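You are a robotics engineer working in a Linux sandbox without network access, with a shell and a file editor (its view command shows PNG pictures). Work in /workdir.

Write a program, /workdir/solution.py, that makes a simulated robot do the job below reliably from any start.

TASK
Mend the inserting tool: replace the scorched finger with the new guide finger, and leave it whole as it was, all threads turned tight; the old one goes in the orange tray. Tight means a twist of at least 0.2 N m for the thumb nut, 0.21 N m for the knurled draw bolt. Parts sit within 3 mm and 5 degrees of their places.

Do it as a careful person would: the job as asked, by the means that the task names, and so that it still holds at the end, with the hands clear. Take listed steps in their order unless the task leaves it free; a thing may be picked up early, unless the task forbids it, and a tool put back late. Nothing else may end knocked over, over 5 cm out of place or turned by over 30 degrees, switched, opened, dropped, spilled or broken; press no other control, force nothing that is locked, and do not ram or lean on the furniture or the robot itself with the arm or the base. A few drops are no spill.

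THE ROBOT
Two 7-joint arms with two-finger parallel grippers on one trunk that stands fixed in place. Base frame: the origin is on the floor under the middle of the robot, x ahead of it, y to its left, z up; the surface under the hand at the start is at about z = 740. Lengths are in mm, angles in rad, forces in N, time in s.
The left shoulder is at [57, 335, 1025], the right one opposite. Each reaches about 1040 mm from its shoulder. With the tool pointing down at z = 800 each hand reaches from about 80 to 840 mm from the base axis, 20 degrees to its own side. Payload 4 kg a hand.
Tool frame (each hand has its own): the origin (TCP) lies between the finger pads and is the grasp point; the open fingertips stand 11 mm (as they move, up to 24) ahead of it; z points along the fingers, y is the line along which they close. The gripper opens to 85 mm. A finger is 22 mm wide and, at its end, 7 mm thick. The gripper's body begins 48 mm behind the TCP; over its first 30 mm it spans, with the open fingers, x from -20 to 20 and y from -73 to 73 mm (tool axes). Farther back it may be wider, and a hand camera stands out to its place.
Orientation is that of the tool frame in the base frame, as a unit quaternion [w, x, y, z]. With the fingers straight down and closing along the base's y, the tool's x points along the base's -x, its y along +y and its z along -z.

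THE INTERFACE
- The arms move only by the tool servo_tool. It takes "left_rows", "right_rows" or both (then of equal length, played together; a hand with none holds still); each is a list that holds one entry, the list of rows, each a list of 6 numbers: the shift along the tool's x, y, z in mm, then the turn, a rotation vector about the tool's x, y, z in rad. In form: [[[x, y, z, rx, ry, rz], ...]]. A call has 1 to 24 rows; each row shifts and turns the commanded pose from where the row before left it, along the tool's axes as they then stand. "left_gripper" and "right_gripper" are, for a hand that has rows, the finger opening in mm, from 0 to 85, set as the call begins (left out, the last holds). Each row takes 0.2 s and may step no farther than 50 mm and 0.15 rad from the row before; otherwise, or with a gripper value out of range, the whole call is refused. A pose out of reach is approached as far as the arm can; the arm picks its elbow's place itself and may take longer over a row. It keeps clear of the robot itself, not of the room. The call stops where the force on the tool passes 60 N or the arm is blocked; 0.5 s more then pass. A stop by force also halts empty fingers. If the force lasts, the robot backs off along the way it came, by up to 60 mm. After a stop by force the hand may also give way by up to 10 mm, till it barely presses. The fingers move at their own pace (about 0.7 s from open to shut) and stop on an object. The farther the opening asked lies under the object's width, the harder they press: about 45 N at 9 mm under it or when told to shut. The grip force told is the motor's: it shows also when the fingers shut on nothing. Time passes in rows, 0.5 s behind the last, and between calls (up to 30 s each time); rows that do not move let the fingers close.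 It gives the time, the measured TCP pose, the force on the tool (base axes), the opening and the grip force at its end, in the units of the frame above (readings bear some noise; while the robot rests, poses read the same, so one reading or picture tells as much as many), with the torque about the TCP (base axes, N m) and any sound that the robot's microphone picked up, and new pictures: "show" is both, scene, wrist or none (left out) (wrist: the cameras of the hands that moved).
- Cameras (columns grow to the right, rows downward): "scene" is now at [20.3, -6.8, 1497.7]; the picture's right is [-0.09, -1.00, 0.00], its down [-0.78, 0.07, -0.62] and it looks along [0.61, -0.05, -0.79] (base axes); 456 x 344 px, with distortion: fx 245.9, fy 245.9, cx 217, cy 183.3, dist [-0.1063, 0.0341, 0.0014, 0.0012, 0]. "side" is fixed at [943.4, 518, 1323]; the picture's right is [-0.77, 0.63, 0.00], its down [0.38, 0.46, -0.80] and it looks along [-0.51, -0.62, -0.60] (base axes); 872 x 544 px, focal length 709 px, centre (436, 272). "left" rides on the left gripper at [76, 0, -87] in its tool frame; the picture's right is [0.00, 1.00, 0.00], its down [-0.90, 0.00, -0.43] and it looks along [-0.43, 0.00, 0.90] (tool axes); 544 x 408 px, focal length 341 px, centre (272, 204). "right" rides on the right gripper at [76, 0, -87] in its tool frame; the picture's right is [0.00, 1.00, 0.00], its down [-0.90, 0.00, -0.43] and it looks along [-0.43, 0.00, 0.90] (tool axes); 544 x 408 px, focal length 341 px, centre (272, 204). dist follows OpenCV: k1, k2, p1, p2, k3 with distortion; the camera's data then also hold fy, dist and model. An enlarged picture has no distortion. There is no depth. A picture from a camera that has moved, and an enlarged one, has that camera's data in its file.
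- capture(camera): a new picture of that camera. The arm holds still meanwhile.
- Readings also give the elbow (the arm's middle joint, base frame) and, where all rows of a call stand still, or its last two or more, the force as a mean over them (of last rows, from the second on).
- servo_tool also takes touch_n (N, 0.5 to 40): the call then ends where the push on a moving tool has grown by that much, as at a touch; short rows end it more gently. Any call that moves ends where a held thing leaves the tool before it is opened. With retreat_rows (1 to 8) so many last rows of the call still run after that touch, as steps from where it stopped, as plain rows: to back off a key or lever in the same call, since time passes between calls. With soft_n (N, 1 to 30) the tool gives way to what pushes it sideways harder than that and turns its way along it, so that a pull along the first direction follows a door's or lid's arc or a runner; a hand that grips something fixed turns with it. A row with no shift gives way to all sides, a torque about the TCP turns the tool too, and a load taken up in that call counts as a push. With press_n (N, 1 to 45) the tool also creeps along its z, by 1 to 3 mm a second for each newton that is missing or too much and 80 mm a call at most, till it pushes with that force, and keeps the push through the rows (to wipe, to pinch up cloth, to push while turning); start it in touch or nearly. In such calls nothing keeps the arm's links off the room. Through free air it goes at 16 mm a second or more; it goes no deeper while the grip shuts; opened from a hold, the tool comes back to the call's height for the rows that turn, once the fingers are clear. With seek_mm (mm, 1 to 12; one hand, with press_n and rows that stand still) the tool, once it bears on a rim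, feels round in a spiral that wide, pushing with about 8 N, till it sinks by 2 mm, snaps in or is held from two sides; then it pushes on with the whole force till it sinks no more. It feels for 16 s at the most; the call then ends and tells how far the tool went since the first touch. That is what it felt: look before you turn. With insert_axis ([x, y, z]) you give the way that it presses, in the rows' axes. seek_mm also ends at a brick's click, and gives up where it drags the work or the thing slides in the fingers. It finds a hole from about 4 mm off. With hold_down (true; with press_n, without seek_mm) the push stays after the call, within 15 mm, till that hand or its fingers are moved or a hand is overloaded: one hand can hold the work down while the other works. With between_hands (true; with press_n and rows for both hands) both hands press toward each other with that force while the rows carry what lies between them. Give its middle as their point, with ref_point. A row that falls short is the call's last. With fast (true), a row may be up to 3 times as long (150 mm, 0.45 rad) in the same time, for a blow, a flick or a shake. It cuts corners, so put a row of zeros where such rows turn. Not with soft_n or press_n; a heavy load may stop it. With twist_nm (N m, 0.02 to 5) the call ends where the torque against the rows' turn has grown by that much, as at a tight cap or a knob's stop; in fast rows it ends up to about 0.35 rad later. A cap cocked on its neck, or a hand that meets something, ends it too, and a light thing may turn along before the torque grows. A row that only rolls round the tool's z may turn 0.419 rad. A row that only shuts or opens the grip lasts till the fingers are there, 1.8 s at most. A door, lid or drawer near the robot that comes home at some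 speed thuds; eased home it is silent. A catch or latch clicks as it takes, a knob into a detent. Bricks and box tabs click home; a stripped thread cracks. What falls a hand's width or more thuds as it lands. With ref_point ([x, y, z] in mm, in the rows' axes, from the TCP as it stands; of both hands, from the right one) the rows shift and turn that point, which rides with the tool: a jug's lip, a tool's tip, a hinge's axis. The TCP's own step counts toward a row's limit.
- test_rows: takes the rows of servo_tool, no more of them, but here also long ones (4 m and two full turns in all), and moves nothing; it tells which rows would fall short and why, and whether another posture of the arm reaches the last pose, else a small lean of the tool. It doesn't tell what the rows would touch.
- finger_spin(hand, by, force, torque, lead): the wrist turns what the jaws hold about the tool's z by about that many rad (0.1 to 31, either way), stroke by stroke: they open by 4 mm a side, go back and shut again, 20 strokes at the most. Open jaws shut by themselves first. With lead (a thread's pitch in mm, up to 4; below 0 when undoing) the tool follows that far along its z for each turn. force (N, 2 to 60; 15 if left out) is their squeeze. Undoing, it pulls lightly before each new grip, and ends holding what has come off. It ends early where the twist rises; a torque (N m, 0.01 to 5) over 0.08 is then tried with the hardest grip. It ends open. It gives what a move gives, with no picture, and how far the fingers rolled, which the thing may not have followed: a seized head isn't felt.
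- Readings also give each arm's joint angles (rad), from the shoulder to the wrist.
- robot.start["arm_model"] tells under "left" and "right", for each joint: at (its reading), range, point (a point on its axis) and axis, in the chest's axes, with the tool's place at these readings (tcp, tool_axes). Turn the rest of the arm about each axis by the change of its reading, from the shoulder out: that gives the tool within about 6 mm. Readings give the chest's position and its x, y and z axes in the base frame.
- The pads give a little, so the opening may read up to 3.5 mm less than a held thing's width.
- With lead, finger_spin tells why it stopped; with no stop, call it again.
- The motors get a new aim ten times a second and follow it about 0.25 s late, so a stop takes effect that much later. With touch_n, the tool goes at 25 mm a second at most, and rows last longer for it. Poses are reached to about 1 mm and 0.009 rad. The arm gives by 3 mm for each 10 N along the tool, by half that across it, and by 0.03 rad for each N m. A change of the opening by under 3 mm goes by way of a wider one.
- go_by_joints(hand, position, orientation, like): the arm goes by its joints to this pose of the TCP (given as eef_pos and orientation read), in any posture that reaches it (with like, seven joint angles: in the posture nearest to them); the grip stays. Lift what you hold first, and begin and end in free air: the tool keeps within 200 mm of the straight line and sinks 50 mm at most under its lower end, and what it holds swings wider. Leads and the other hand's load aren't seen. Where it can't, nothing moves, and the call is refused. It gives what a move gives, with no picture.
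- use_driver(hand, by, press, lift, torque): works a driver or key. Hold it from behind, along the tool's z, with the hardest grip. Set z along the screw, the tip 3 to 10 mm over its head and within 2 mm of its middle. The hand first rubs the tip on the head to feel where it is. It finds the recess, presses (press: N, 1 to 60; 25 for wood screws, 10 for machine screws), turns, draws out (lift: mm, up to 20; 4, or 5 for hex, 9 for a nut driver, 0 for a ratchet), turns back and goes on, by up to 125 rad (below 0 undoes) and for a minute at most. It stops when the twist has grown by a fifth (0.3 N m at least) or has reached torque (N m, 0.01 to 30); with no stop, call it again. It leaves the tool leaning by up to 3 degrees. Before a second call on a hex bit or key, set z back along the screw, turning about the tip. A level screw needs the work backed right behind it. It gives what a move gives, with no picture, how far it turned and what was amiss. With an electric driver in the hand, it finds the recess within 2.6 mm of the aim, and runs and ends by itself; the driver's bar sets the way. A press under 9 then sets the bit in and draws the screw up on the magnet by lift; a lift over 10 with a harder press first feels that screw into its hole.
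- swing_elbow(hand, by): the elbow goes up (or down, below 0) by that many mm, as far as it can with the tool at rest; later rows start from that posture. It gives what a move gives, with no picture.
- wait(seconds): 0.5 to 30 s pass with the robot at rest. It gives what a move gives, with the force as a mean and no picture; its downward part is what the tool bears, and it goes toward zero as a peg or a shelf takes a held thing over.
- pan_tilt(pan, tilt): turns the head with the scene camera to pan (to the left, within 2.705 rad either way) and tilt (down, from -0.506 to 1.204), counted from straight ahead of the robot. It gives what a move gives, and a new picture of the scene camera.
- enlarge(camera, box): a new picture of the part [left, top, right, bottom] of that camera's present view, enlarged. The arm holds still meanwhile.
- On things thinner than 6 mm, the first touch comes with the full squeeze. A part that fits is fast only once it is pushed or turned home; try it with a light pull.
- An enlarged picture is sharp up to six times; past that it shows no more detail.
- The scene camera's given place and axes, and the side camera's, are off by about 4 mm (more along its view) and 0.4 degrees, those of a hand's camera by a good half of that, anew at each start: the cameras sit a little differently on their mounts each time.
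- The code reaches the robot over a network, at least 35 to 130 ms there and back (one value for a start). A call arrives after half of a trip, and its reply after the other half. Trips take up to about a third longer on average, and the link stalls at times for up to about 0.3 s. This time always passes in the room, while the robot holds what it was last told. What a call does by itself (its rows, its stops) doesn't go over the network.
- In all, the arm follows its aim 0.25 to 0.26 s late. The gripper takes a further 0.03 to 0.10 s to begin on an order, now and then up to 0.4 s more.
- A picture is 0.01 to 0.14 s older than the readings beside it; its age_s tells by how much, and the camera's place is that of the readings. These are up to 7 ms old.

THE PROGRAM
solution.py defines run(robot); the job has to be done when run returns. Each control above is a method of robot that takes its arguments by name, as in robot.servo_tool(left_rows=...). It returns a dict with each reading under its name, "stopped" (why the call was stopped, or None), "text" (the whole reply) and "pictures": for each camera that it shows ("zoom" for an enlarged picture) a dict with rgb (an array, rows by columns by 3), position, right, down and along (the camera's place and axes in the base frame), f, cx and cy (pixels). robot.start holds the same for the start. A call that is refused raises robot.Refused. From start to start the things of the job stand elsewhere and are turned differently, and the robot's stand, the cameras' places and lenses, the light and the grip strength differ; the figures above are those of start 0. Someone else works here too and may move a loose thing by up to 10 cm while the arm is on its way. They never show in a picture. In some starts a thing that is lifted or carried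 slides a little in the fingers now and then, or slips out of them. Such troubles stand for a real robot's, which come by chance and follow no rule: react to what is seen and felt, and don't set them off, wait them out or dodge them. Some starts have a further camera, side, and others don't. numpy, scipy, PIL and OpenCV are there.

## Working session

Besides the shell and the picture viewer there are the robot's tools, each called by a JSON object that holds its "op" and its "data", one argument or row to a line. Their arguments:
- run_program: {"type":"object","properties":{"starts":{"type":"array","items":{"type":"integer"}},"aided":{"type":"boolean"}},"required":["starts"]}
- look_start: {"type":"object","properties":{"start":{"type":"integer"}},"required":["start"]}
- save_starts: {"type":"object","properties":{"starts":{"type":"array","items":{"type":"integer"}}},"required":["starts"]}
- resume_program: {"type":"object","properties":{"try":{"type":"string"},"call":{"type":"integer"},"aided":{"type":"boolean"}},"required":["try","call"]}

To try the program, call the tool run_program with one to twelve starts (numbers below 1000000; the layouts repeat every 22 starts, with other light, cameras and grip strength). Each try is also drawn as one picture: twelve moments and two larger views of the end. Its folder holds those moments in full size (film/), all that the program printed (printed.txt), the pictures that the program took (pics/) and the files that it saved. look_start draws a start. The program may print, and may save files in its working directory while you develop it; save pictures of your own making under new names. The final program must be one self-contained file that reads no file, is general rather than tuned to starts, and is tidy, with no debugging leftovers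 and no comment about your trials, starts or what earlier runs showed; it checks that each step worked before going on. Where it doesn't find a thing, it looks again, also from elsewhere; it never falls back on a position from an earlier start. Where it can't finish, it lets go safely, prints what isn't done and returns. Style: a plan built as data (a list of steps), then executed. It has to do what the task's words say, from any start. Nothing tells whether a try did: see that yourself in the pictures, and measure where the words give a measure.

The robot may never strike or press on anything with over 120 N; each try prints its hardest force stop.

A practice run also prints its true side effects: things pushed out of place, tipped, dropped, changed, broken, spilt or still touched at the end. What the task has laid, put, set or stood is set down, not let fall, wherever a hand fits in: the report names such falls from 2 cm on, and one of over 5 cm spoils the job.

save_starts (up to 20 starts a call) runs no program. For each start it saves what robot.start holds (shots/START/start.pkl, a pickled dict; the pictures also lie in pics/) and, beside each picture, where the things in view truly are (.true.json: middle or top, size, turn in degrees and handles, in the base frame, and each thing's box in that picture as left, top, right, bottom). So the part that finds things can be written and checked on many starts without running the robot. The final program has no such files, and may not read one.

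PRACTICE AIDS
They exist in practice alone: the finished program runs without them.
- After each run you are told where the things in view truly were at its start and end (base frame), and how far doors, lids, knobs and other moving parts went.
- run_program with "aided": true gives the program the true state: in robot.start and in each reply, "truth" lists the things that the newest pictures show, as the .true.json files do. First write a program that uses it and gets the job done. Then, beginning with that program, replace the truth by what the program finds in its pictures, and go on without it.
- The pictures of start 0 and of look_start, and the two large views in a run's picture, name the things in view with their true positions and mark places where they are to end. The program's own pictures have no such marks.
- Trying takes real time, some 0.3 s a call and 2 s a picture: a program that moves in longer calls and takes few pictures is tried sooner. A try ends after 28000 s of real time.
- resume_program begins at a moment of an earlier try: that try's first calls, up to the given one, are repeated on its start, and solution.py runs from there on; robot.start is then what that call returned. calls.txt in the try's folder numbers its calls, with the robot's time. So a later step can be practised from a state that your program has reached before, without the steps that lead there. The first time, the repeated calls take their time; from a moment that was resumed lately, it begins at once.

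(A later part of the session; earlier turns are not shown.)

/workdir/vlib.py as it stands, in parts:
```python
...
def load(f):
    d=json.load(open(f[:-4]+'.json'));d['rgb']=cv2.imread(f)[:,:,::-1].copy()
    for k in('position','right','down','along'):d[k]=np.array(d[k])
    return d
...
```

```bash
cd /workdir && cat src/c_see.py src/dev.py && cat e16.py && cat g1.py vlib.py mk.py last.sh
```

```text
def disc(r, z, x=0.0, y=0.0):
    a = np.linspace(0, 2 * np.pi, 48 if r > 20 else 24, endpoint=False)
    return np.c_[x + r * np.cos(a), y + r * np.sin(a), np.full(len(a), float(z))]


def drum(r, z0, z1, x=0.0, y=0.0, bevel=0.0):
    return np.r_[disc(r, z0, x, y), disc(r, z1 - bevel, x, y), disc(r - bevel, z1, x, y)]


def block(dx, dy, z0, z1, x=0.0, corner=0.0):
    rim = [(x + sx * (dx / 2 - corner + corner * np.cos(a)), sy * (dy / 2 - corner + corner * np.sin(a)))
           for sx in (-1, 1) for sy in (-1, 1) for a in np.linspace(0, np.pi / 2, 4)]
    return np.array([(u, v, z) for u, v in rim for z in (z0, z1)])


class View:
    """A picture with its camera. A shape is a list of convex point sets, the farthest first."""

    def __init__(self, picture, mount=STILL):
        self.f = np.array([picture["f"], picture.get("fy", picture["f"])])
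        self.centre = np.array([picture["cx"], picture["cy"]]) - 0.5
        rgb = np.asarray(picture["rgb"], np.float32) / 255
        if picture.get("dist") is not None:
            K = np.r_[np.c_[np.diag(self.f), self.centre], [UP]]
            rgb = cv2.undistort(rgb, K, np.array(picture["dist"], float))
        self.rgb = cv2.GaussianBlur(rgb, (0, 0), 0.7)
        self.lab = cv2.cvtColor(self.rgb, cv2.COLOR_RGB2Lab)
        self.size = np.array(rgb.shape[1::-1])
        self.given = np.array(picture["position"]), np.c_[picture["right"], picture["down"], picture["along"]]
        self.remount(mount)

    def remount(self, mount):
        """Correct the given camera pose by a shift and a turn in the camera's own axes."""
        origin, axes = self.given
        self.origin, self.axes = origin + axes @ mount[:3], axes @ turn(mount[3:])

    def pixel(self, points):
        local = (np.asarray(points, float) - self.origin) @ self.axes
        return self.centre + self.f * local[..., :2] / np.maximum(local[..., 2:], 1.0)

    def ground(self, pixels, z):
        pixels = np.asarray(pixels, float)
        rays = np.concatenate([(pixels - self.centre) / self.f, np.ones_like(pixels[..., :1])], -1) @ self.axes.T
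        return self.origin + rays * (z - self.origin[2]) / np.minimum(rays[..., 2:], -1e-3)

    def shows(self, pixels, margin=0):
        return np.all((pixels >= margin) & (pixels <= self.size - 1 - margin), -1)

    def sample(self, image, pixels):
        return cv2.remap(image, np.atleast_3d(pixels).astype(np.float32), None, cv2.INTER_LINEAR)

    def hulls(self, shape, p, Q):
        for piece in shape:
            pixels = self.pixel(piece @ Q.T + p)
            order = cv2.convexHull(pixels.astype(np.float32), returnPoints=False)[:, 0]
            yield piece[order], pixels[order]

    def outline(self, shape, p, Q, used=None):
        """Points (in the shape's axes) along the visible outlines, with their outward normals."""
        points, normals, cover = [], [], np.zeros(self.size[::-1], np.uint8)
        for i, (corners, pixels) in reversed(list(enumerate(self.hulls(shape, p, Q)))):
            if used is None or i in used:
                sides = np.roll(pixels, -1, 0) - pixels
                lengths = np.linalg.norm(sides, axis=1) + 1e-9
                ends = np.cumsum(lengths)
                s = np.linspace(0, ends[-1], int(np.clip(ends[-1] / 3, 10, 140)), endpoint=False)
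                k = np.searchsorted(ends, s, side="right")
                t = (1 - (ends[k] - s) / lengths[k])[:, None]
                spots = pixels[k] + t * sides[k]
                seen = self.shows(spots, 4)
                seen[seen] = cover[tuple(spots[seen].round().astype(int).T[::-1])] == 0
                points.append(((1 - t) * corners[k] + t * np.roll(corners, -1, 0)[k])[seen])
                normals.append((sides[k, ::-1] * [1, -1] / lengths[k, None])[seen])
            polygon = np.clip(pixels, -2000, 2000).round().astype(np.int32)
            cv2.fillConvexPoly(cover, polygon, 1)
            cv2.polylines(cover, [polygon], True, 1, 4)
        return np.concatenate(points), np.concatenate(normals)

    def edges(self, spots, normals, reach):
        """The strongest colour edge within reach along each normal: its offset and a weight."""
        steps = np.arange(-reach - 1.5, reach + 1.6, 0.5)
        across = normals[:, None, ::-1] * [1, -1]
        line = spots[:, None] + steps[:, None] * normals[:, None]
        colours = sum(self.sample(self.lab, line + k * across) for k in (-1, 0, 1)) * [0.2, 0.33, 0.33]
        slope = np.linalg.norm(colours[:, 4:] - colours[:, :-4], axis=2)
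        steps, rows = steps[2:-2], np.arange(len(spots))
        k = 1 + np.argmax((slope * (1 - 0.4 * (steps / (reach + 0.5)) ** 2))[:, 1:-1], 1)
        a, b, c = slope[rows, k - 1], slope[rows, k], slope[rows, k + 1]
        peak = (b >= a) & (b >= c)
        shift = np.where(peak, 0.25 * (a - c) / np.minimum(a - 2 * b + c, -1e-6), 0)
        return steps[k] + shift, peak * np.clip((b - 1.2) / 4, 0, 1)


def fit_edges(views, shape, pose_of, guess, spread, used=None, reaches=(7, 4, 2.5, 2, 2)):
    """Adjust the values behind pose_of until the shape's outlines lie on the pictures' edges.

    Returns the values and the share of the outline that is borne out."""
    guess, spread = np.array(guess, float), np.array(spread, float)
    values = guess.copy()
    for reach in reaches:
        p, Q = pose_of(values)
        marks = []
        for view in views:
            points, normals = view.outline(shape, p, Q, used)
            if len(points) < 8:
                return values, 0.0
            spots = view.pixel(points @ Q.T + p)
            offset, weight = view.edges(spots, normals, reach)
            marks.append((view, points, normals, spots + normals * offset[:, None], weight))

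        def misses(values):
            p, Q = pose_of(values)
            return np.concatenate([np.sum((view.pixel(points @ Q.T + p) - edge) * normals, 1)
                                   for view, points, normals, edge, _ in marks])

        weight = np.concatenate([mark[-1] for mark in marks])
        miss = misses(values)
        slopes = np.array([(misses(values + 0.01 * step) - miss) / 0.01 for step in np.diag(spread)]).T
        step, drift = np.zeros(len(values)), (values - guess) / spread
        for scale in np.geomspace(reach, reach / 4, 6):
            w = weight / (1 + ((miss + slopes @ step) / scale) ** 2) ** 2
            step = -np.linalg.solve(slopes.T @ (w[:, None] * slopes) + np.eye(len(step)), slopes.T @ (w * miss) + drift)
        values = values + step * spread
    return values, float(np.mean(weight * (np.abs(misses(values)) < 1.2)))



import time, pickle, json
np.set_printoptions(precision=1,suppress=True,linewidth=200)
MODEL=pickle.loads(MODELBYTES)
class Logged:
    def __init__(s,robot):
        s._r=robot;s.start=dict(robot.start);s.Refused=robot.Refused;s.n=0;s.truth=s.start.get('truth')
        s.start.setdefault('arm_model',MODEL)
    def __getattr__(s,name):
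        f=getattr(s._r,name)
        def g(**k):
            r=f(**k);s.n+=1
            if r.get('truth'): s.truth=r['truth']
            if name in('enlarge','capture','test_rows'): 
                print(f'  #{s.n} {name}',k.get('camera'),k.get('box'));return r
            h=k.get('hand') or ('left' if 'left_rows' in k else 'right')
            w,x,y,z=r[h+'_orientation'];R=Rotation.from_quat([x,y,z,w]).as_matrix()
            extra=[l[:130] for l in r['text'].split('\n') if not l.startswith(('left_','right_','chest','head','time_s','left joints','right joints'))]
            o={a:(len(b[0]) if a.endswith('rows') else (round(b,2) if isinstance(b,float) else b)) for a,b in k.items() if a!='hand'}
            o=' '.join(f"{a.replace('left_','').replace('right_','')}={b}" for a,b in o.items())
            print(f"  #{s.n} [{r['time_s']}] {name[:5]} {h[0]} {o}: p",np.array(r[h+'_eef_pos']),'lean',np.degrees(R[:2,2]),'yaw %.1f'%np.degrees(np.arctan2(R[1,0],R[0,0])),'F',np.array(r.get(h+'_mean force',r[h+'_force'])),'T',r[h+'_wrist_torque'],'op',r[h+'_opening'],r[h+'_grasp_force'],'j7',r[h+'_joint angles'][6],'el',np.round(r[h+'_elbow']).astype(int),*extra)
            return r
        return g
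def proj(c,P):
    d=np.array(P)-c['position'];z=d@c['along'];return np.array([c['cx']+c['f']*(d@c['right'])/z,c['cy']+c['f']*(d@c['down'])/z])
def zoom(robot,cam,c,P,half):
    u=proj(c,P);H,W=c['rgb'].shape[:2];hh=half*H/W
    u=np.clip(u,[half,hh],[W-half,H-hh])
    return robot.enlarge(camera=cam,box=[int(u[0]-half),int(u[1]-hh),int(u[0]+half),int(u[1]+hh)])
def things(r):
    return [t for t in r.get('truth',[]) if 'centre' in t]
def tell(r,*names):
    for t in things(r):
        if any(n in t['name'] for n in names): print('     T',t['name'],t['centre'],t['yaw'],t['tilt'],t['foot_top_z'])
def find(r,name,near=None):
    c=[t for t in things(r) if name in t['name']]
    if near is not None:c.sort(key=lambda t:np.linalg.norm(np.array(t['centre'][:2])-near[:2]))
    return c[0] if c else None
def eased(A,p,R,need=14):
    inward=unit(flat(A.shoulder-p))
    for a in np.arange(0,1.2,0.01):
        Q=turn(np.cross(UP,inward)*a)@R
        if A.posture(p,Q)[0]>=need:return Q
    return R
def run(robot):
    arms={s:Arm(robot,s) for s in('left','right')};d=np.radians
    T=robot.start['truth']
    def park(A):
        A.go(at(A.p,max(A.p[2],1030)));A.go(np.array([250,A.outward*560,1100.]),hand_axes(A.outward*d(50)),grip=85)
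    for A in arms.values():park(A)
    r=robot.capture(camera='scene');sc=r['pictures']['scene']
    cap=find(r,'cap') or find(robot.start,'cap');C=np.array(cap['centre']);yaw=d(cap['yaw'])
    zoom(robot,'scene',sc,at(C,740),110)
    A=min(arms.values(),key=lambda A:np.linalg.norm(flat(A.shoulder-C)));out=bearing(C-A.shoulder)
    def view(P,y,dist,lean):
        R=turn(np.cross(UP,-heading(out))*lean)@hand_axes(y)
        for i in range(3):
            p=P-R@(np.array([76,0,-87])+np.array([-.36,0,.93])*dist);R=eased(A,p,R)
        A.go(p,R,rest=1,show='wrist');print(np.round(p),np.round(A.posture(p,R),2))
    A.go(at(A.shoulder+heading(out)*480,1050),hand_axes(out))
    for y,dist,lean in((0,270,0),(-110,260,0.1),(0,300,0.6),(110,260,0.1)):
        view(at(C,750),out+d(y),dist,lean)
    S=C+heading(yaw)*210+heading(yaw+np.pi/2)*60;out=bearing(S-A.shoulder)
    view(at(S,760),out,330,0.3)
    view(at(S,770),out,230,0.0)
    robot.enlarge(camera=A.side,box=[181,110,363,246])
    if abs(C[0]-605)<2 and abs(C[1]-100)<2:
        side=robot.capture(camera='side')['pictures']['side']
        P=np.array([560,150,960.]);b=bearing(side['position']-P)
        for y,g in((b+d(90),33),(b+d(180),33),(b+d(180),72)):
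            A.go(P,hand_axes(y),grip=g,rest=3);robot.capture(camera='side');print(A.p,A.R.tolist())
    print(json.dumps(dict(C=C.tolist(),yaw=yaw,side=A.side)))
from vlib import *
from scipy.optimize import least_squares
S=[0,2,4,7,13,15,20,21];D={}
for s in S:
    info=json.loads(open(f'runs/026_start{s}/printed.txt').read().strip().split('\n')[-1])
    fs=[x for x in sorted(glob.glob(f'runs/026_start{s}/pics/*_{info["side"]}.png')) if '/000_' not in x]
    D[s]=(info,[View(load(f)) for f in fs[:4]])
def tool(g):
    fr,fz,sR,sr,sz,nr,nR,cr,kr,hr=g
    P=[drum(fr,0,fz,bevel=1.0)]+[drum(sr,fz,sz,*(sR*heading(np.radians(30+60*k))[:2])) for k in range(6)]
    P+=[drum(38,fz,34),block(144,20,38,50,corner=10),drum(29.5,38,50)]
    for x in(-nR,nR):P+=[drum(nr,54,67,x),disc(hr,67,x)]
    P+=[drum(23,50,90),drum(cr,89,110,bevel=2),drum(kr,114,127,bevel=.7)]
    return P
used=[0,1,2,3,4,5,6,10,11,12,13,15,16]
g=np.array([84,10,70,5.3,13,13,62,28,14,3.])
X={}
def pose_fn(views):
    def f(x):
        for v in views:v.remount(x[4:])
        return np.array([x[0],x[1],x[2]]),Rz(x[3])
    return f
sp=[10,10,0.3,0.1,2,2,2,.005,.005,.005]
for it in range(4):
    shape=tool(g);M=[]
    for s,(info,views) in D.items():
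        x0=X.get(s,np.r_[info['C'][:2],740,info['yaw'],np.zeros(6)])
        x,q=fit_edges(views,shape,pose_fn(views),np.r_[x0[:2],740,x0[3],np.zeros(6)],sp,used,reaches=(8,6,4,2.5,2,2));X[s]=x
        if it==3:print(s,x[:2]-info['C'][:2],x[2].round(2),np.degrees(x[3]-info['yaw']).round(2),x[4:7],np.degrees(x[7:]),round(q,2))
    # shape step by numerical residuals
    rows=[];res=[]
    for s,(info,views) in D.items():
        p,Q=pose_fn(views)(X[s])
        for v in views:
            for i in used:
                pts,n=v.outline(shape,p,Q,[i])
                if len(pts)<3:continue
                px=v.pixel(pts@Q.T+p);off,w=v.edges(px,n,4 if it<2 else 2.5)
                idx=np.argmin(np.linalg.norm(pts[:,None]-shape[i][None],axis=2),1)
                J=[]
                for k in range(len(g)):
                    h=g.copy();h[k]+=.01;dP=(tool(h)[i]-shape[i])[idx]
                    J.append(np.sum((v.pixel((pts+dP)@Q.T+p)-px)*n,1)/.01)
                w=w/(1+(off/(3 if it<2 else 1))**2)
                rows.append(np.array(J).T*w[:,None]);res.append(off*w)
    A=np.concatenate(rows);b=np.concatenate(res);g=g+np.linalg.solve(A.T@A+np.eye(len(g)),A.T@b);print(g)
ims=[]
for s in(0,21):
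    info,views=D[s];p,Q=pose_fn(views)(X[s])
    ims+=[draw(v,[(tool(g),p,Q,used)],2,560) for v in views]
mont(ims,'v/a.png',4,1)
import json,glob,sys,os
exec(open('/workdir/src/a_geom.py').read());exec(open('/workdir/src/c_see.py').read())
from mont import mont
np.set_printoptions(precision=2,suppress=True,linewidth=200)
def load(f):
    d=json.load(open(f[:-4]+'.json'));d['rgb']=cv2.imread(f)[:,:,::-1].copy()
    for k in('position','right','down','along'):d[k]=np.array(d[k])
    return d
def draw(v,items,scale=2,crop=None):
    im=cv2.resize((v.rgb[:,:,::-1]*255).astype(np.uint8),None,fx=scale,fy=scale,interpolation=cv2.INTER_CUBIC)
    allp=[]
    for shape,p,Q,used in items:
        pts,n=v.outline(shape,p,Q,used);px=(v.pixel(pts@Q.T+p)+0.5)*scale-0.5;allp.append(px)
        for q in px: im[int(round(q[1])),int(round(q[0]))]=(0,255,0)
    if crop and len(np.concatenate(allp)):
        c=np.concatenate(allp);c=((c.min(0)+c.max(0))/2).astype(int)
        im=cv2.getRectSubPix(im,(crop,crop),(float(c[0]),float(c[1])))
    return im
def Rz(a):return turn(UP*a)
import sys,pickle
parts=[]
for f in sys.argv[1:]:
    s=open(f).read()
    if 'MODELBYTES' in s: s=s.replace('MODELBYTES',repr(pickle.dumps(pickle.load(open('/workdir/shots/0/start.pkl','rb'))['arm_model'])))
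    parts.append(s)
open('/workdir/solution.py','w').write(''.join(parts))
compile(''.join(parts),'solution.py','exec')
#!/bin/bash
# montage of the newest run's own pictures
cd /workdir; d=$(ls -d runs/* | tail -1); date; cat $d/printed.txt | cut -c1-${3:-260};  python3 mont.py v/a.png ${1:-3} ${2:-0.7} $(ls $d/pics/*.png | grep -v /000_ | sort | tail -${4:-15})
```

View /workdir/v/a.png

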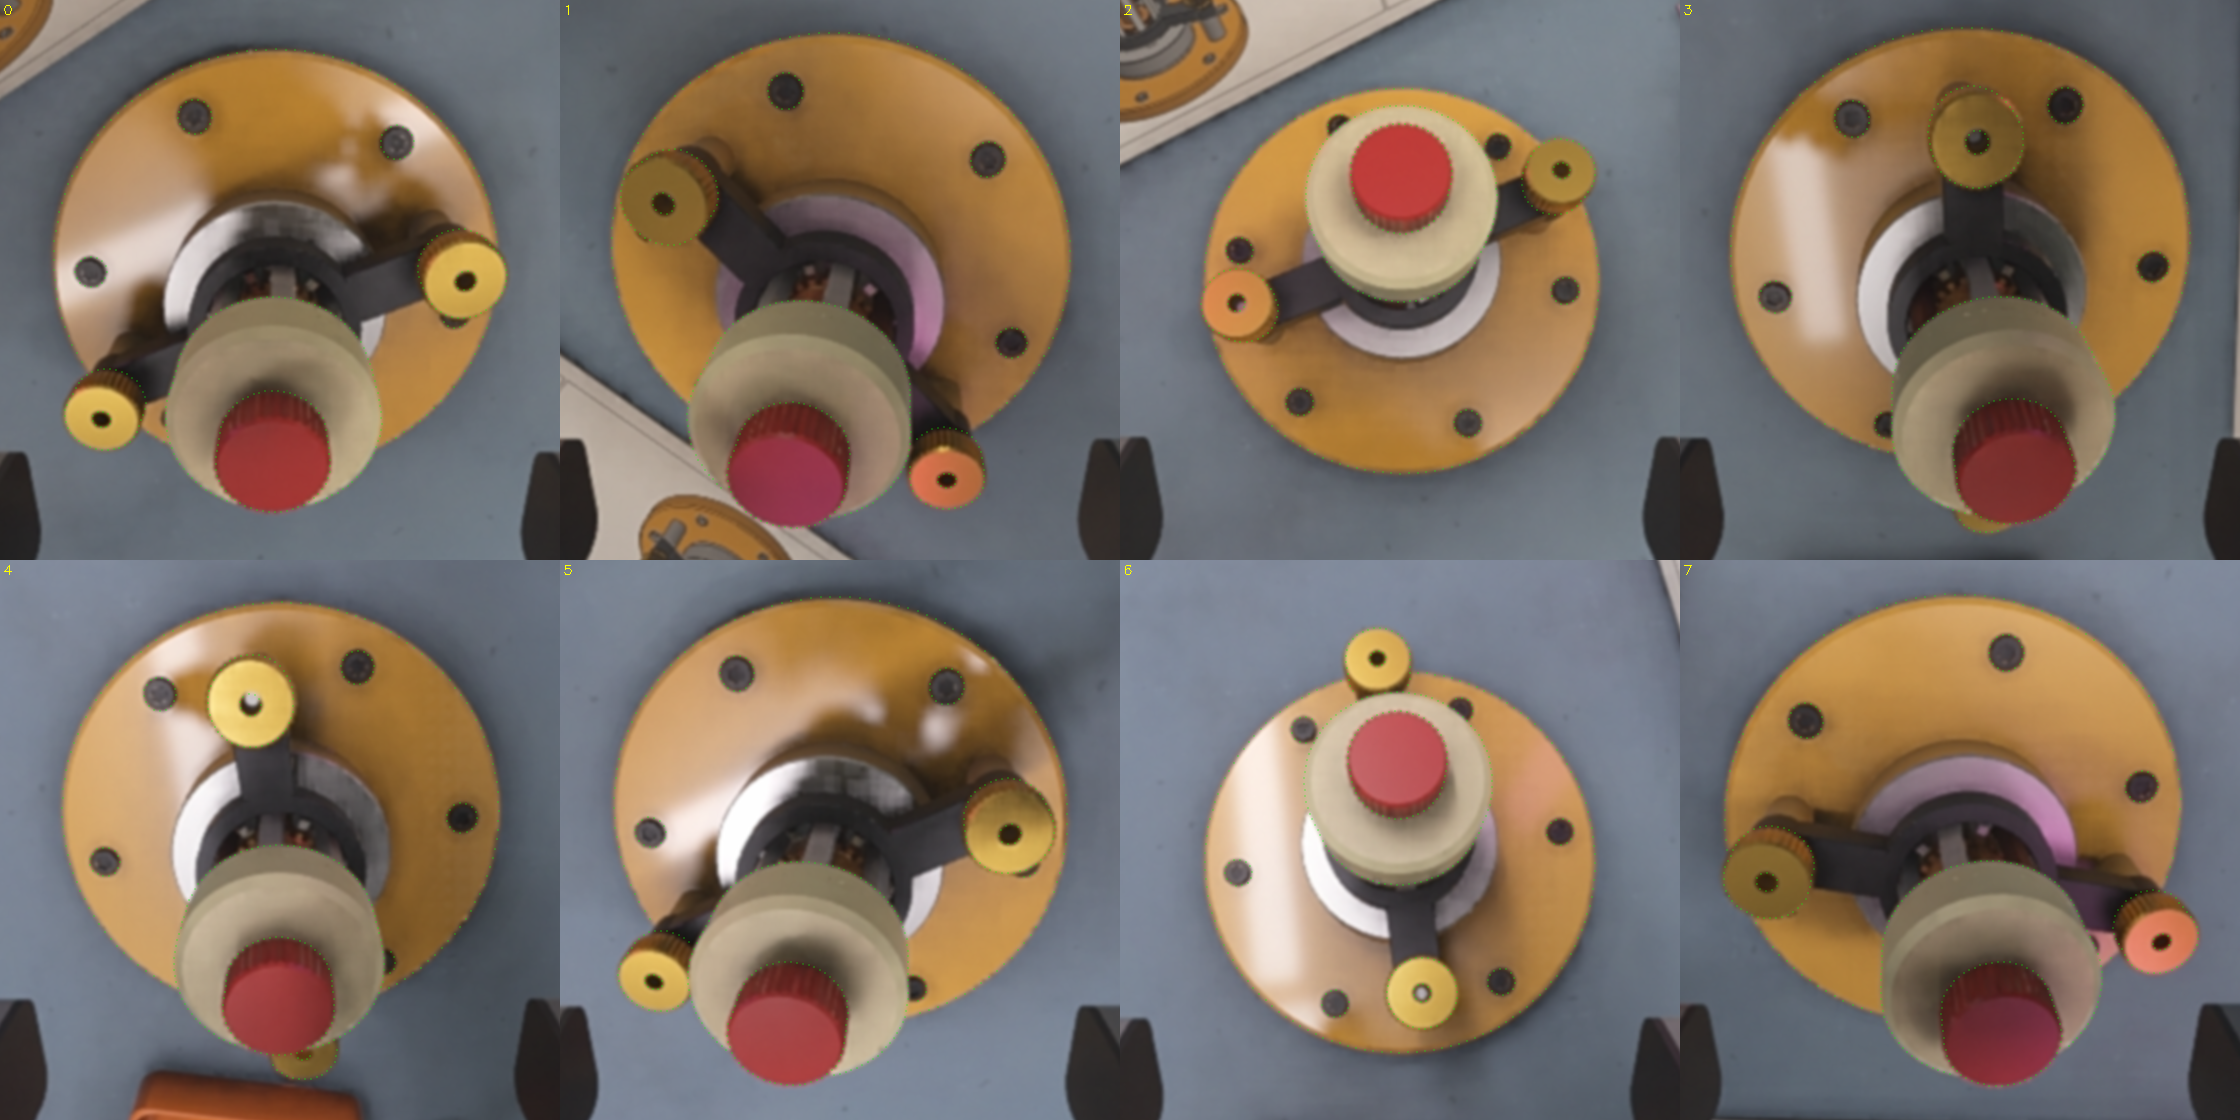

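```bash
cd /workdir && ls runs | tail -12; ls runs/026_start0/pics; cat runs/026_start0/printed.txt | cut -c1-240; cat mont.py; cat runs/026_start0/pics/002_scene.json 2>/dev/null | head -40
```

```text
022_start0
023_start0
024_start0
025_start0
026_start0
026_start13
026_start15
026_start2
026_start20
026_start21
026_start4
026_start7
000_left.json
000_left.png
000_right.json
000_right.png
000_scene.json
000_scene.png
000_side.json
000_side.png
009_scene.json
009_scene.png
010_zoom.json
010_zoom.png
012_left.json
012_left.png
014_left.json
014_left.png
015_left.json
015_left.png
017_left.json
017_left.png
018_left.json
018_left.png
020_left.json
020_left.png
021_zoom.json
021_zoom.png
022_side.json
022_side.png
026_side.json
026_side.png
030_side.json
030_side.png
033_side.json
033_side.png
[625.  92. 914.] [90.9  1.3 -0.2]
[579.  93. 903.] [164.3   1.1   1.6]
[529. 132. 927.] [365.3   0.3  -1.3]
[592. 124. 903.] [164.3   1.   -2.2]
[646. -96. 983.] [53.6  1.2 -0.2]
[ 651. -100.  896.] [40.4  1.3 -0.1]
[559.9 149.9 959.7] [[-0.6881340009394458, 0.7255819066750618, -0.0015790683496736929], [0.7255819066750618, 0.6881260056566626, -0.003673832438861072], [-0.0015790683496736929, -0.003673832438861072, -0.9999920047172169]]
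[560.  149.3 960.6] [[-0.7205445022830775, -0.6934082938002778, 0.0007472072131468511], [-0.6934082938002778, 0.7205425044028285, -0.0018540328711237376], [0.0007472072131468511, -0.0018540328711237376, -0.9999980021197509]]
[560.  149.4 960.6] [[-0.7205445022830775, -0.6934082938002778, 0.0007472072131468511], [-0.6934082938002778, 0.7205425044028285, -0.0018540328711237376], [0.0007472072131468511, -0.0018540328711237376, -0.9999980021197509]]
{"C": [605.0, 100.0, 839.0], "yaw": -1.5707963267948966, "side": "left"}
import sys,cv2,numpy as np
def mont(files,out,cols,scale=1.0,labels=None):
    ims=[cv2.imread(f) if isinstance(f,str) else f for f in files]
    ims=[cv2.resize(i,None,fx=scale,fy=scale,interpolation=cv2.INTER_AREA if scale<1 else cv2.INTER_CUBIC) for i in ims]
    h=max(i.shape[0] for i in ims);w=max(i.shape[1] for i in ims)
    rows=(len(ims)+cols-1)//cols
    M=np.zeros((rows*h,cols*w,3),np.uint8)
    for k,i in enumerate(ims):
        r,c=divmod(k,cols);M[r*h:r*h+i.shape[0],c*w:c*w+i.shape[1]]=i
        lab=labels[k] if labels else (files[k][-28:] if isinstance(files[k],str) else str(k))
        cv2.putText(M,lab,(c*w+3,r*h+14),0,0.45,(0,255,255),1)
    cv2.imwrite(out,M)
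if __name__=='__main__':
    mont(sys.argv[4:],sys.argv[1],int(sys.argv[2]),float(sys.argv[3]))
```

View /workdir/start0/pics/000_side.png

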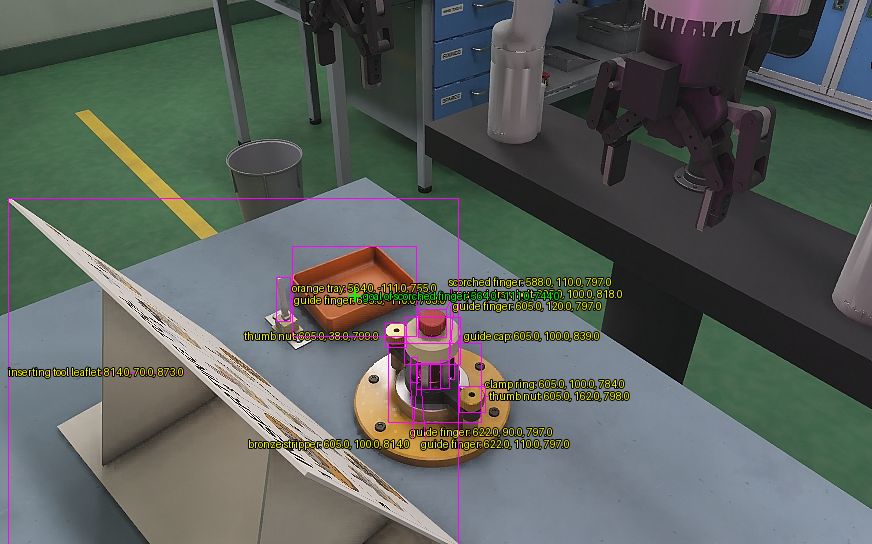

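{"op": "save_starts", "data": {
  "starts": [22,23,26,29,35,42,43,1000,5003,77777]
}}

```text
shots/22: start.pkl, pics/000_scene.true.json, pics/000_right.true.json, pics/000_left.true.json, pics/000_side.true.json
shots/23: start.pkl, pics/000_scene.true.json, pics/000_right.true.json, pics/000_left.true.json, pics/000_side.true.json
shots/26: start.pkl, pics/000_scene.true.json, pics/000_right.true.json, pics/000_left.true.json, pics/000_side.true.json
shots/29: start.pkl, pics/000_scene.true.json, pics/000_right.true.json, pics/000_left.true.json, pics/000_side.true.json
shots/35: start.pkl, pics/000_scene.true.json, pics/000_right.true.json, pics/000_left.true.json, pics/000_side.true.json
shots/42: start.pkl, pics/000_scene.true.json, pics/000_right.true.json, pics/000_left.true.json, pics/000_side.true.json
shots/43: start.pkl, pics/000_scene.true.json, pics/000_right.true.json, pics/000_left.true.json, pics/000_side.true.json
shots/1000: start.pkl, pics/000_scene.true.json, pics/000_right.true.json, pics/000_left.true.json, pics/000_side.true.json
shots/5003: start.pkl, pics/000_scene.true.json, pics/000_right.true.json, pics/000_left.true.json, pics/000_side.true.json
shots/77777: start.pkl, pics/000_scene.true.json, pics/000_right.true.json, pics/000_left.true.json, pics/000_side.true.json
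```

```bash
cd /workdir && cat summ.py; ls shots/0 shots/0/pics
```

```text
import json,glob,pickle,numpy as np
for s in range(22):
    d=pickle.load(open(f'shots/{s}/start.pkl','rb'))
    T={}
    for f in glob.glob(f'shots/{s}/pics/*.true.json'):
        for t in json.load(open(f))['things']:
            if 'centre' in t: T[(t['name'],tuple(t['centre']))]=t
    print(s,list(d['pictures']),d['left_eef_pos'],d['right_eef_pos'],d['chest position'],d['head pan, tilt'], d['pictures']['left']['f'])
    for (n,c),t in sorted(T.items()):
        if n=='guide finger' and c[2]>min(k[1][2] for k in T if k[0]=='guide finger')+3: continue
        if n in('bronze stripper','knurled draw bolt','thumb nut'):continue
        print('    ',n,c,t['yaw'],t['size'],t['foot_top_z'])
shots/0:
pics
start.pkl

shots/0/pics:
000_left.json
000_left.png
000_left.true.json
000_right.json
000_right.png
000_right.true.json
000_scene.json
000_scene.png
000_scene.true.json
000_side.json
000_side.png
000_side.true.json
```

```bash
cd /workdir && cat > summ2.py <<'E'
import json,glob,pickle,numpy as np
for s in [0,22,1,23,4,26,7,29,13,35,20,42,21,43,10,1000,9,5003,7,77777]:
    d=pickle.load(open(f'shots/{s}/start.pkl','rb'))
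    T={}
    for f in glob.glob(f'shots/{s}/pics/*.true.json'):
        for t in json.load(open(f))['things']:
            if 'centre' in t: T[(t['name'],tuple(t['centre']))]=t
    o=[]
    for (n,c),t in sorted(T.items()):
        if n=='guide finger' and c[2]>790: continue
        if n in('bronze stripper','knurled draw bolt','thumb nut','clamp ring'):continue
        o.append(f"{n[:8]} {c[0]:.0f},{c[1]:.0f},{c[2]:.0f} {t['yaw']}")
    print(s,s%22,len(d['pictures']),np.round(d['chest position']).tolist(),' | '.join(o))
E
python3 summ2.py
```

```text
0 0 4 [-0.0, 0.0, 1025.0] guide ca 605,100,839 -90.0 | guide fi 665,-110,783 -90.0 | insertin 814,70,873 -83.0 | orange t 564,-111,755 -5.0 | scorched 588,110,797 150.0
22 0 4 [-0.0, 0.0, 1025.0] guide ca 605,100,839 -90.0 | guide fi 665,-110,783 -90.0 | insertin 814,69,873 -83.0 | orange t 564,-111,755 -5.0 | scorched 588,110,797 150.0
1 1 4 [-0.0, 0.0, 1025.0] guide ca 555,50,839 -90.0 | guide fi 615,-160,783 -90.0 | insertin 776,27,873 -78.0 | orange t 500,-93,755 -10.0 | scorched 538,60,797 150.0
23 1 4 [-0.0, 0.0, 1025.0] guide ca 555,50,839 -90.0 | guide fi 615,-160,783 -90.0 | orange t 500,-93,755 -10.0 | scorched 538,60,797 150.0
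4 4 4 [0.0, 0.0, 1025.0] guide ca 711,67,839 -135.0 | guide fi 605,-124,783 -135.0 | orange t 435,-110,755 -135.0 | scorched 705,86,797 105.0
26 4 4 [0.0, 0.0, 1025.0] guide ca 711,67,839 -135.0 | guide fi 605,-124,783 -135.0 | orange t 435,-110,755 -135.0 | scorched 705,86,797 105.0
7 7 4 [-0.0, -0.0, 1025.0] guide ca 655,50,839 -90.0 | guide fi 715,-160,783 -90.0 | orange t 582,-88,755 -21.0 | scorched 638,60,797 150.0 | through  615,607,784 -90.0
29 7 4 [0.0, 0.0, 1025.0] guide ca 655,50,839 -90.0 | guide fi 715,-160,783 -90.0 | orange t 582,-88,755 -21.0 | scorched 638,60,797 150.0
13 13 4 [-0.0, -0.0, 1025.0] guide ca 505,600,839 -90.0 | guide fi 565,390,783 -90.0 | insertin 757,518,873 -91.0 | orange t 463,387,755 -52.0 | scorched 488,610,797 150.0
35 13 4 [0.0, 0.0, 1025.0] guide ca 505,600,839 -90.0 | guide fi 565,390,783 -90.0 | insertin 757,518,873 -91.0 | orange t 463,387,755 -52.0 | scorched 488,610,797 150.0
20 20 4 [0.0, -0.0, 1025.0] guide ca 705,100,839 -90.0 | guide fi 765,-110,783 -90.0 | orange t 770,-208,758 82.0 | scorched 688,110,797 150.0
42 20 4 [-0.0, 0.0, 1025.0] guide ca 705,100,839 -90.0 | guide fi 765,-110,783 -90.0 | scorched 688,110,797 150.0
21 21 4 [-0.0, -0.0, 1025.0] guide ca 650,-405,839 180.0 | guide fi 440,-465,783 180.0 | insertin 710,-649,873 -175.0 | orange t 460,-356,755 -17.0 | scorched 660,-388,797 60.0
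43 21 4 [-0.0, -0.0, 1025.0] guide ca 650,-405,839 180.0 | guide fi 440,-465,783 180.0 | insertin 710,-649,873 -175.0 | orange t 460,-356,755 -17.0 | scorched 660,-388,797 60.0
10 10 4 [-0.0, 0.0, 1025.0] guide ca 711,67,839 -135.0 | guide fi 605,-124,783 -135.0 | orange t 435,-110,755 -135.0 | scorched 705,86,797 105.0
1000 10 4 [-0.0, 0.0, 1025.0] guide ca 711,67,839 -135.0 | guide fi 605,-124,783 -135.0 | orange t 435,-110,755 -135.0 | scorched 705,86,797 105.0
9 9 4 [0.0, 0.0, 1025.0] guide ca 711,67,839 -135.0 | guide fi 605,-124,783 -135.0 | insertin 848,-142,873 -145.0 | orange t 435,-110,755 -135.0 | scorched 705,86,797 105.0
5003 9 4 [0.0, 0.0, 1025.0] guide ca 711,67,839 -135.0 | guide fi 605,-124,783 -135.0 | orange t 435,-110,755 -135.0 | scorched 705,86,797 105.0
7 7 4 [-0.0, -0.0, 1025.0] guide ca 655,50,839 -90.0 | guide fi 715,-160,783 -90.0 | orange t 582,-88,755 -21.0 | scorched 638,60,797 150.0 | through  615,607,784 -90.0
77777 7 4 [0.0, 0.0, 1025.0] guide ca 655,50,839 -90.0 | guide fi 715,-160,783 -90.0 | orange t 582,-88,755 -21.0 | scorched 638,60,797 150.0
```

```bash
cd /workdir && grep -l "left the tool" runs/*/printed.txt; for f in $(grep -l "left the tool" runs/*/printed.txt); do echo == $f; grep -B5 -A4 "left the tool" $f | cut -c1-250 | head -24; done; ls runs | tr '\n' ' '; ls e*.py | tr '\n' ' '
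```

```text
runs/011_start0/printed.txt
runs/013_start0/printed.txt
runs/014_start0/printed.txt
== runs/011_start0/printed.txt
  #19 [185.0] servo l rows=2: p [604.3  99.8 863.7] lean [ 0.1 -0.1] yaw -90.2 F [-0.8  0.4 -0.2] T [-0.01, 0.01, 0.01] op 25.8 0.0 j7 0.988 el [ 369  263 1303]
  #20 [186.0] servo l rows=2: p [605.2  99.8 862.5] lean [ 0.1 -0.1] yaw -90.2 F [ 0.3 -0.7  0.2] T [0.03, 0.03, -0.02] op 25.8 0.1 j7 0.988 el [ 369  264 1303]
  #21 [187.0] servo l rows=1 gripper=8.0: p [605.2  99.8 862.6] lean [ 0.1 -0.1] yaw -90.2 F [-0.3  0.1  0.3] T [-0.02, -0.03, -0.02] op 16.2 33.6 j7 0.988 el [ 369  264 1303]
  #22 enlarge side [332, 282, 532, 407]
     T bronze stripper [605.0, 100.0, 814.0] -91.0 0 [778.0, 849.0]
  #23 [189.1] servo l rows=8 show=wrist: p [606.3  99.8 909.8] lean [ 0.1 -0.1] yaw -90.2 F [ 0.9 -0.9 -0.2] T [0.01, -0.01, 0.01] op 7.7 0.1 j7 1.005 el [ 356  267 1316] stopped in row 7 (left hand): the held thing left the tool; the commanded pose 
Traceback (most recent call last):
--
  File "solution.py", line 249, in run
    L.go(L.p+UP*70,speed=50,show='wrist')
    ~~~~^^^^^^^^^^^^^^^^^^^^^^^^^^^^^^^^^
  File "solution.py", line 167, in go
    raise Trouble(f"the {self.side} hand did not get to {np.round(p)}: {self.reply['stopped']}")
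<run_path>.Trouble: the left hand did not get to [605. 100. 933.]: stopped in row 7 (left hand): the held thing left the tool; the commanded pose is now the measured one
== runs/013_start0/printed.txt
     T bronze stripper [605.0, 100.0, 822.0] -91.0 0 [786.0, 858.0]
  #22 [222.2] servo l rows=4 touch_n=4: p [604.7 100.1 861.7] lean [-0.2 -0.1] yaw -90.2 F [0.3 0.1 0.6] T [0.0, -0.04, 0.0] op 16.2 30.2 j7 0.993 el [ 369  262 1302] stopped in row 4 (left hand): the force on the tool changed by as much as was asked
  #23 [223.2] servo l rows=1 gripper=26.0: p [604.7 100.1 861.7] lean [-0.2 -0.1] yaw -90.2 F [-0.1 -0.1 -0.2] T [0.01, 0.03, 0.0] op 26.1 0.1 j7 0.993 el [ 369  262 1302]
  #24 [224.2] servo l rows=2: p [604.7 100.1 861.7] lean [-0.2 -0.1] yaw -90.2 F [ 0.2  0.1 -0.3] T [0.0, 0.0, 0.02] op 26.1 0.0 j7 0.993 el [ 369  262 1302]
  #25 [226.0] servo l rows=1 gripper=8.0: p [604.7 100.1 861.8] lean [-0.2 -0.1] yaw -90.2 F [ 0.1  0.  -0.1] T [0.02, 0.01, -0.01] op 15.8 30.1 j7 0.993 el [ 369  262 1302]
  #26 [228.5] servo l rows=8 show=wrist: p [605.1  99.2 933.2] lean [-0.2 -0.1] yaw -90.2 F [ 0.5 -0.8  0. ] T [-0.04, -0.01, -0.02] op 8.3 0.0 j7 1.016 el [ 355  266 1320] stopped in row 8 (left hand): the held thing left the tool; the commanded pos
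     T bronze stripper [605.0, 100.0, 814.0] -92.0 0 [778.0, 849.0]
  #27 [229.5] servo l rows=2 gripper=26.0: p [605.  100.6 878.9] lean [-0.3  0. ] yaw -90.2 F [ 1.4 -0.3  0.1] T [0.01, 0.01, 0.01] op 26.3 0.1 j7 1.0 el [ 364  264 1308]
  #28 [230.5] servo l rows=2: p [605.6  99.7 861.7] lean [-0.2 -0.1] yaw -90.2 F [-0.2  0.5  0.4] T [0.0, 0.01, -0.01] op 26.3 0.1 j7 0.995 el [ 370  264 1300]
  #29 [231.8] servo l rows=1 gripper=8.0: p [605.6  99.6 862. ] lean [-0.2 -0.1] yaw -90.2 F [0.1 0.  0.3] T [0.01, -0.04, 0.0] op 15.9 29.9 j7 0.995 el [ 372  265 1302]
== runs/014_start0/printed.txt
  #17 [224.0] servo l rows=8 touch_n=7: p [605.4  99.4 932.3] lean [-0.2 -0.2] yaw -90.1 F [-0.3 -0.3 -1.3] T [0.01, 0.02, -0.01] op 16.0 29.9 j7 1.016 el [ 351  268 1319]
  #18 [228.0] servo l rows=16 touch_n=4: p [604.9 100.  861.9] lean [-0.2 -0.2] yaw -90.1 F [0.2 0.9 0.5] T [-0.01, -0.02, 0.04] op 16.0 29.3 j7 0.993 el [ 371  261 1302] stopped in row 16 (left hand): the force on the tool changed by as much as was 
  #19 [229.0] servo l rows=1 gripper=26.0: p [604.9 100.  861.9] lean [-0.2 -0.2] yaw -90.1 F [-0.3  0.1  0.1] T [0.0, 0.02, 0.01] op 26.1 0.1 j7 0.993 el [ 371  261 1302]
  #20 [230.2] servo l rows=2: p [604.9 100.  861.9] lean [-0.2 -0.2] yaw -90.1 F [ 0.1 -0.1 -0.5] T [0.01, 0.01, 0.01] op 26.1 0.0 j7 0.993 el [ 371  261 1302]
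  #21 [231.7] servo l rows=1 gripper=8.0: p [604.9 100.  861.9] lean [-0.2 -0.2] yaw -90.1 F [-0.   0.  -0.1] T [-0.01, 0.01, -0.01] op 16.2 30.3 j7 0.993 el [ 371  261 1302]
  #22 [233.7] servo l rows=8 touch_n=7: p [604.6  99.7 890.4] lean [-0.2 -0.2] yaw -90.1 F [0.3 0.6 1.4] T [0.0, -0.02, -0.03] op 8.3 0.0 j7 1.002 el [ 363  264 1314] stopped in row 5 (left hand): the held thing left the tool; the commanded pose is n
  #23 enlarge side [357, 298, 507, 391]
     T guide finger [605.0, 80.0, 797.0] -90.0 0 [758.0, 836.0]
     T guide finger [623.0, 90.0, 797.0] -30.0 0 [758.0, 836.0]
     T guide finger [623.0, 111.0, 797.0] 30.0 1 [758.0, 836.0]
003_start0 004_start0 005_start0 006_start0 007_start0 008_start0 009_start0 010_start0 010_start1 010_start15 010_start6 010_start7 010_start8 011_start0 012_start0 013_start0 014_start0 015_start0 016_start0 017_start0 018_start0 019_start0 020_start0 021_start0 022_start0 023_start0 024_start0 025_start0 026_start0 026_start13 026_start15 026_start2 026_start20 026_start21 026_start4 026_start7 e1.py e10.py e11.py e12.py e13.py e14.py e15.py e16.py e2.py e3.py e4.py e5.py e6.py e7.py e8.py e9.py explib.py 
```

```bash
cd /workdir && cat e15.py e14.py | cut -c1-220; cut -c1-235 runs/025_start0/printed.txt | tail -42
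```

```text
def run(robot):
    lg=Logged(robot);L=Arm(lg,'left');side=lg.capture(camera='side')['pictures']['side']
    N=np.array([605,162,0.]);d=np.radians
    def nut():
        t=find(L.reply,'nut',N);return t['yaw']
    def roll(a,dz=0,step=0.41,rest=0,**k):
        n=int(np.ceil(abs(a)/step));p,R=L.aim_p,L.aim_R
        P=[(p+UP*dz*i/n,R@turn([0,0,a*i/n])) for i in range(1,n+1)]
        return L.servo(P+P[-1:]*rest,**k)
    L.grip(33);L.go(at(N,822));roll(-2.5);L.settle(at(N,822));L.grip(0);L.robot=robot
    for i in range(40):
        roll(0.07);print(i,'yaw %.1f'%np.degrees(bearing(L.R[:,0])),nut(),L.torque.tolist(),L.force,L.opening,[l for l in L.reply['text'].split('\n') if 'sound' in l])
        if abs(L.torque[2])>0.45:break
    for i in range(4):
        L.read(robot.wait(seconds=0.5));print(L.torque.tolist(),nut())
    zoom(lg,'side',side,at(N,790),50)
def run(robot):
    lg=Logged(robot);L=Arm(lg,'left');side=lg.capture(camera='side')['pictures']['side']
    N=np.array([605,162,0.]);d=np.radians
    def nut():
        t=find(L.reply,'nut',N);return t['centre'],t['yaw']
    def roll(a,dz=0,step=0.41,rest=0,**k):
        n=int(np.ceil(abs(a)/step));p,R=L.aim_p,L.aim_R
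        P=[(p+UP*dz*i/n,R@turn([0,0,a*i/n])) for i in range(1,n+1)]
        return L.servo(P+P[-1:]*rest,**k)
    L.grip(0);L.robot=robot
    for i in range(40):
        roll(0.05,rest=3);print(i,'yaw %.1f'%np.degrees(bearing(L.R[:,0])),nut(),L.torque.tolist(),L.force,L.opening)
        if i==0: print(L.reply['text'],list(L.reply))
        if abs(L.torque[2])>0.45:break
    for i in range(4):
        L.read(robot.wait(seconds=1));print(L.torque.tolist())
    print(L.reply['text'])
    L.robot=lg
    L.grip(33);roll(-1);L.grip(0);L.robot=robot
    for i in range(10):
        roll(0.009,rest=3);print(i,'yaw %.1f'%np.degrees(bearing(L.R[:,0])),nut(),L.torque.tolist(),L.force,L.opening,L.reply.get('sound'))
        if abs(L.torque[2])>0.5:break
  #1 capture side None
  #2 [1063.8] servo l rows=1 gripper=33.0: p [605.4 162.8 814.4] lean [-0.5  0. ] yaw -63.5 F [ 0.2 -0.6  0. ] T [-0.02, -0.02, 0.0] op 32.6 0.1 j7 0.92 el [ 353  217 1306]
  #3 [1064.7] servo l rows=1: p [605.4 162.  822. ] lean [-0.4 -0. ] yaw -63.5 F [ 0.3 -0.1  0.9] T [0.02, 0.02, 0.01] op 32.6 0.0 j7 0.916 el [ 352  218 1304]
  #4 [1067.5] servo l rows=7: p [605.  161.9 821.8] lean [-0.5  0. ] yaw 79.7 F [ 0.1 -0.2 -0.7] T [-0.01, 0.0, -0.04] op 32.6 0.1 j7 -1.016 el [ 323   50 1203]
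  #5 [1068.5] servo l rows=2: p [605.  162.1 821.8] lean [-0.6  0.1] yaw 79.5 F [-0.1  0.4 -0.5] T [-0.01, 0.0, 0.0] op 32.6 0.0 j7 -1.014 el [ 321   53 1200]
  #6 [1069.8] servo l rows=1 gripper=0.0: p [605.  161.3 822.1] lean [-0.6  0.1] yaw 79.6 F [-0.1  0.6  0. ] T [0.02, 0.01, 0.03] op 26.0 44.5 j7 -1.016 el [ 321   48 1205]
0 yaw 75.8 -140.0 [0.03, 0.05, 0.21] [ 2.3 -1.6 -0.1] 26.0 []
1 yaw 71.8 -144.0 [-0.04, 0.08, 0.13] [ 0.2 -0.4  0.2] 26.0 []
2 yaw 67.8 -147.0 [0.03, -0.04, 0.29] [1.3 0.1 0. ] 26.0 []
3 yaw 64.1 -151.0 [0.05, 0.06, 0.31] [ 0.5 -0.2  0. ] 26.0 []
4 yaw 60.1 -153.0 [0.01, -0.01, 0.34] [ 3.3 -0.5  1.1] 26.0 []
5 yaw 56.2 -154.0 [-0.01, -0.01, 0.28] [-0.6 -0.6  0.6] 26.0 []
6 yaw 52.0 -154.0 [0.04, 0.02, 0.18] [-0.8 -1.3 -0.4] 26.0 []
7 yaw 47.5 -154.0 [0.03, 0.01, 0.08] [0.1 0.2 1.5] 25.5 []
8 yaw 43.8 -154.0 [0.01, -0.05, 0.13] [-2.3 -0.2  0. ] 25.3 []
9 yaw 40.2 -154.0 [-0.01, 0.0, 0.34] [ 0.3  0.9 -0.1] 25.3 []
10 yaw 36.2 -156.0 [-0.02, -0.03, 0.41] [0.4 0.1 0.5] 25.3 []
11 yaw 32.3 -160.0 [0.02, -0.01, 0.4] [ 0.8 -0.1  0.8] 25.3 []
12 yaw 28.4 -163.0 [0.01, 0.02, 0.44] [ 0.7 -1.2  0.1] 25.7 []
13 yaw 23.9 -165.0 [0.03, 0.05, 0.25] [ 0.4  0.3 -0.9] 25.7 []
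14 yaw 19.9 -165.0 [-0.06, -0.02, 0.38] [-2.1  0.5  0.2] 26.0 []
15 yaw 15.9 -165.0 [0.03, -0.03, 0.34] [-1.5  1.3 -1. ] 26.0 []
16 yaw 11.7 -165.0 [0.04, 0.03, 0.26] [-0.8  0.9 -1.1] 26.0 []
17 yaw 7.8 -166.0 [0.04, 0.01, 0.18] [ 0.1  0.4 -1.3] 25.7 []
18 yaw 3.6 -165.0 [-0.05, -0.02, 0.06] [-0.3  0.4 -1.8] 25.7 []
19 yaw 0.1 -166.0 [0.0, 0.01, 0.25] [-0.6  0.4 -0.7] 25.4 []
20 yaw -3.6 -166.0 [0.01, 0.0, 0.47] [-1.2 -0.1 -1.7] 25.4 []
[-0.18, 0.05, 0.34] -166.0
[0.04, -0.02, 0.19] -166.0
[-0.06, 0.06, 0.18] -166.0
[-0.03, -0.01, 0.13] -166.0
  #7 enlarge side [421, 375, 521, 438]
```

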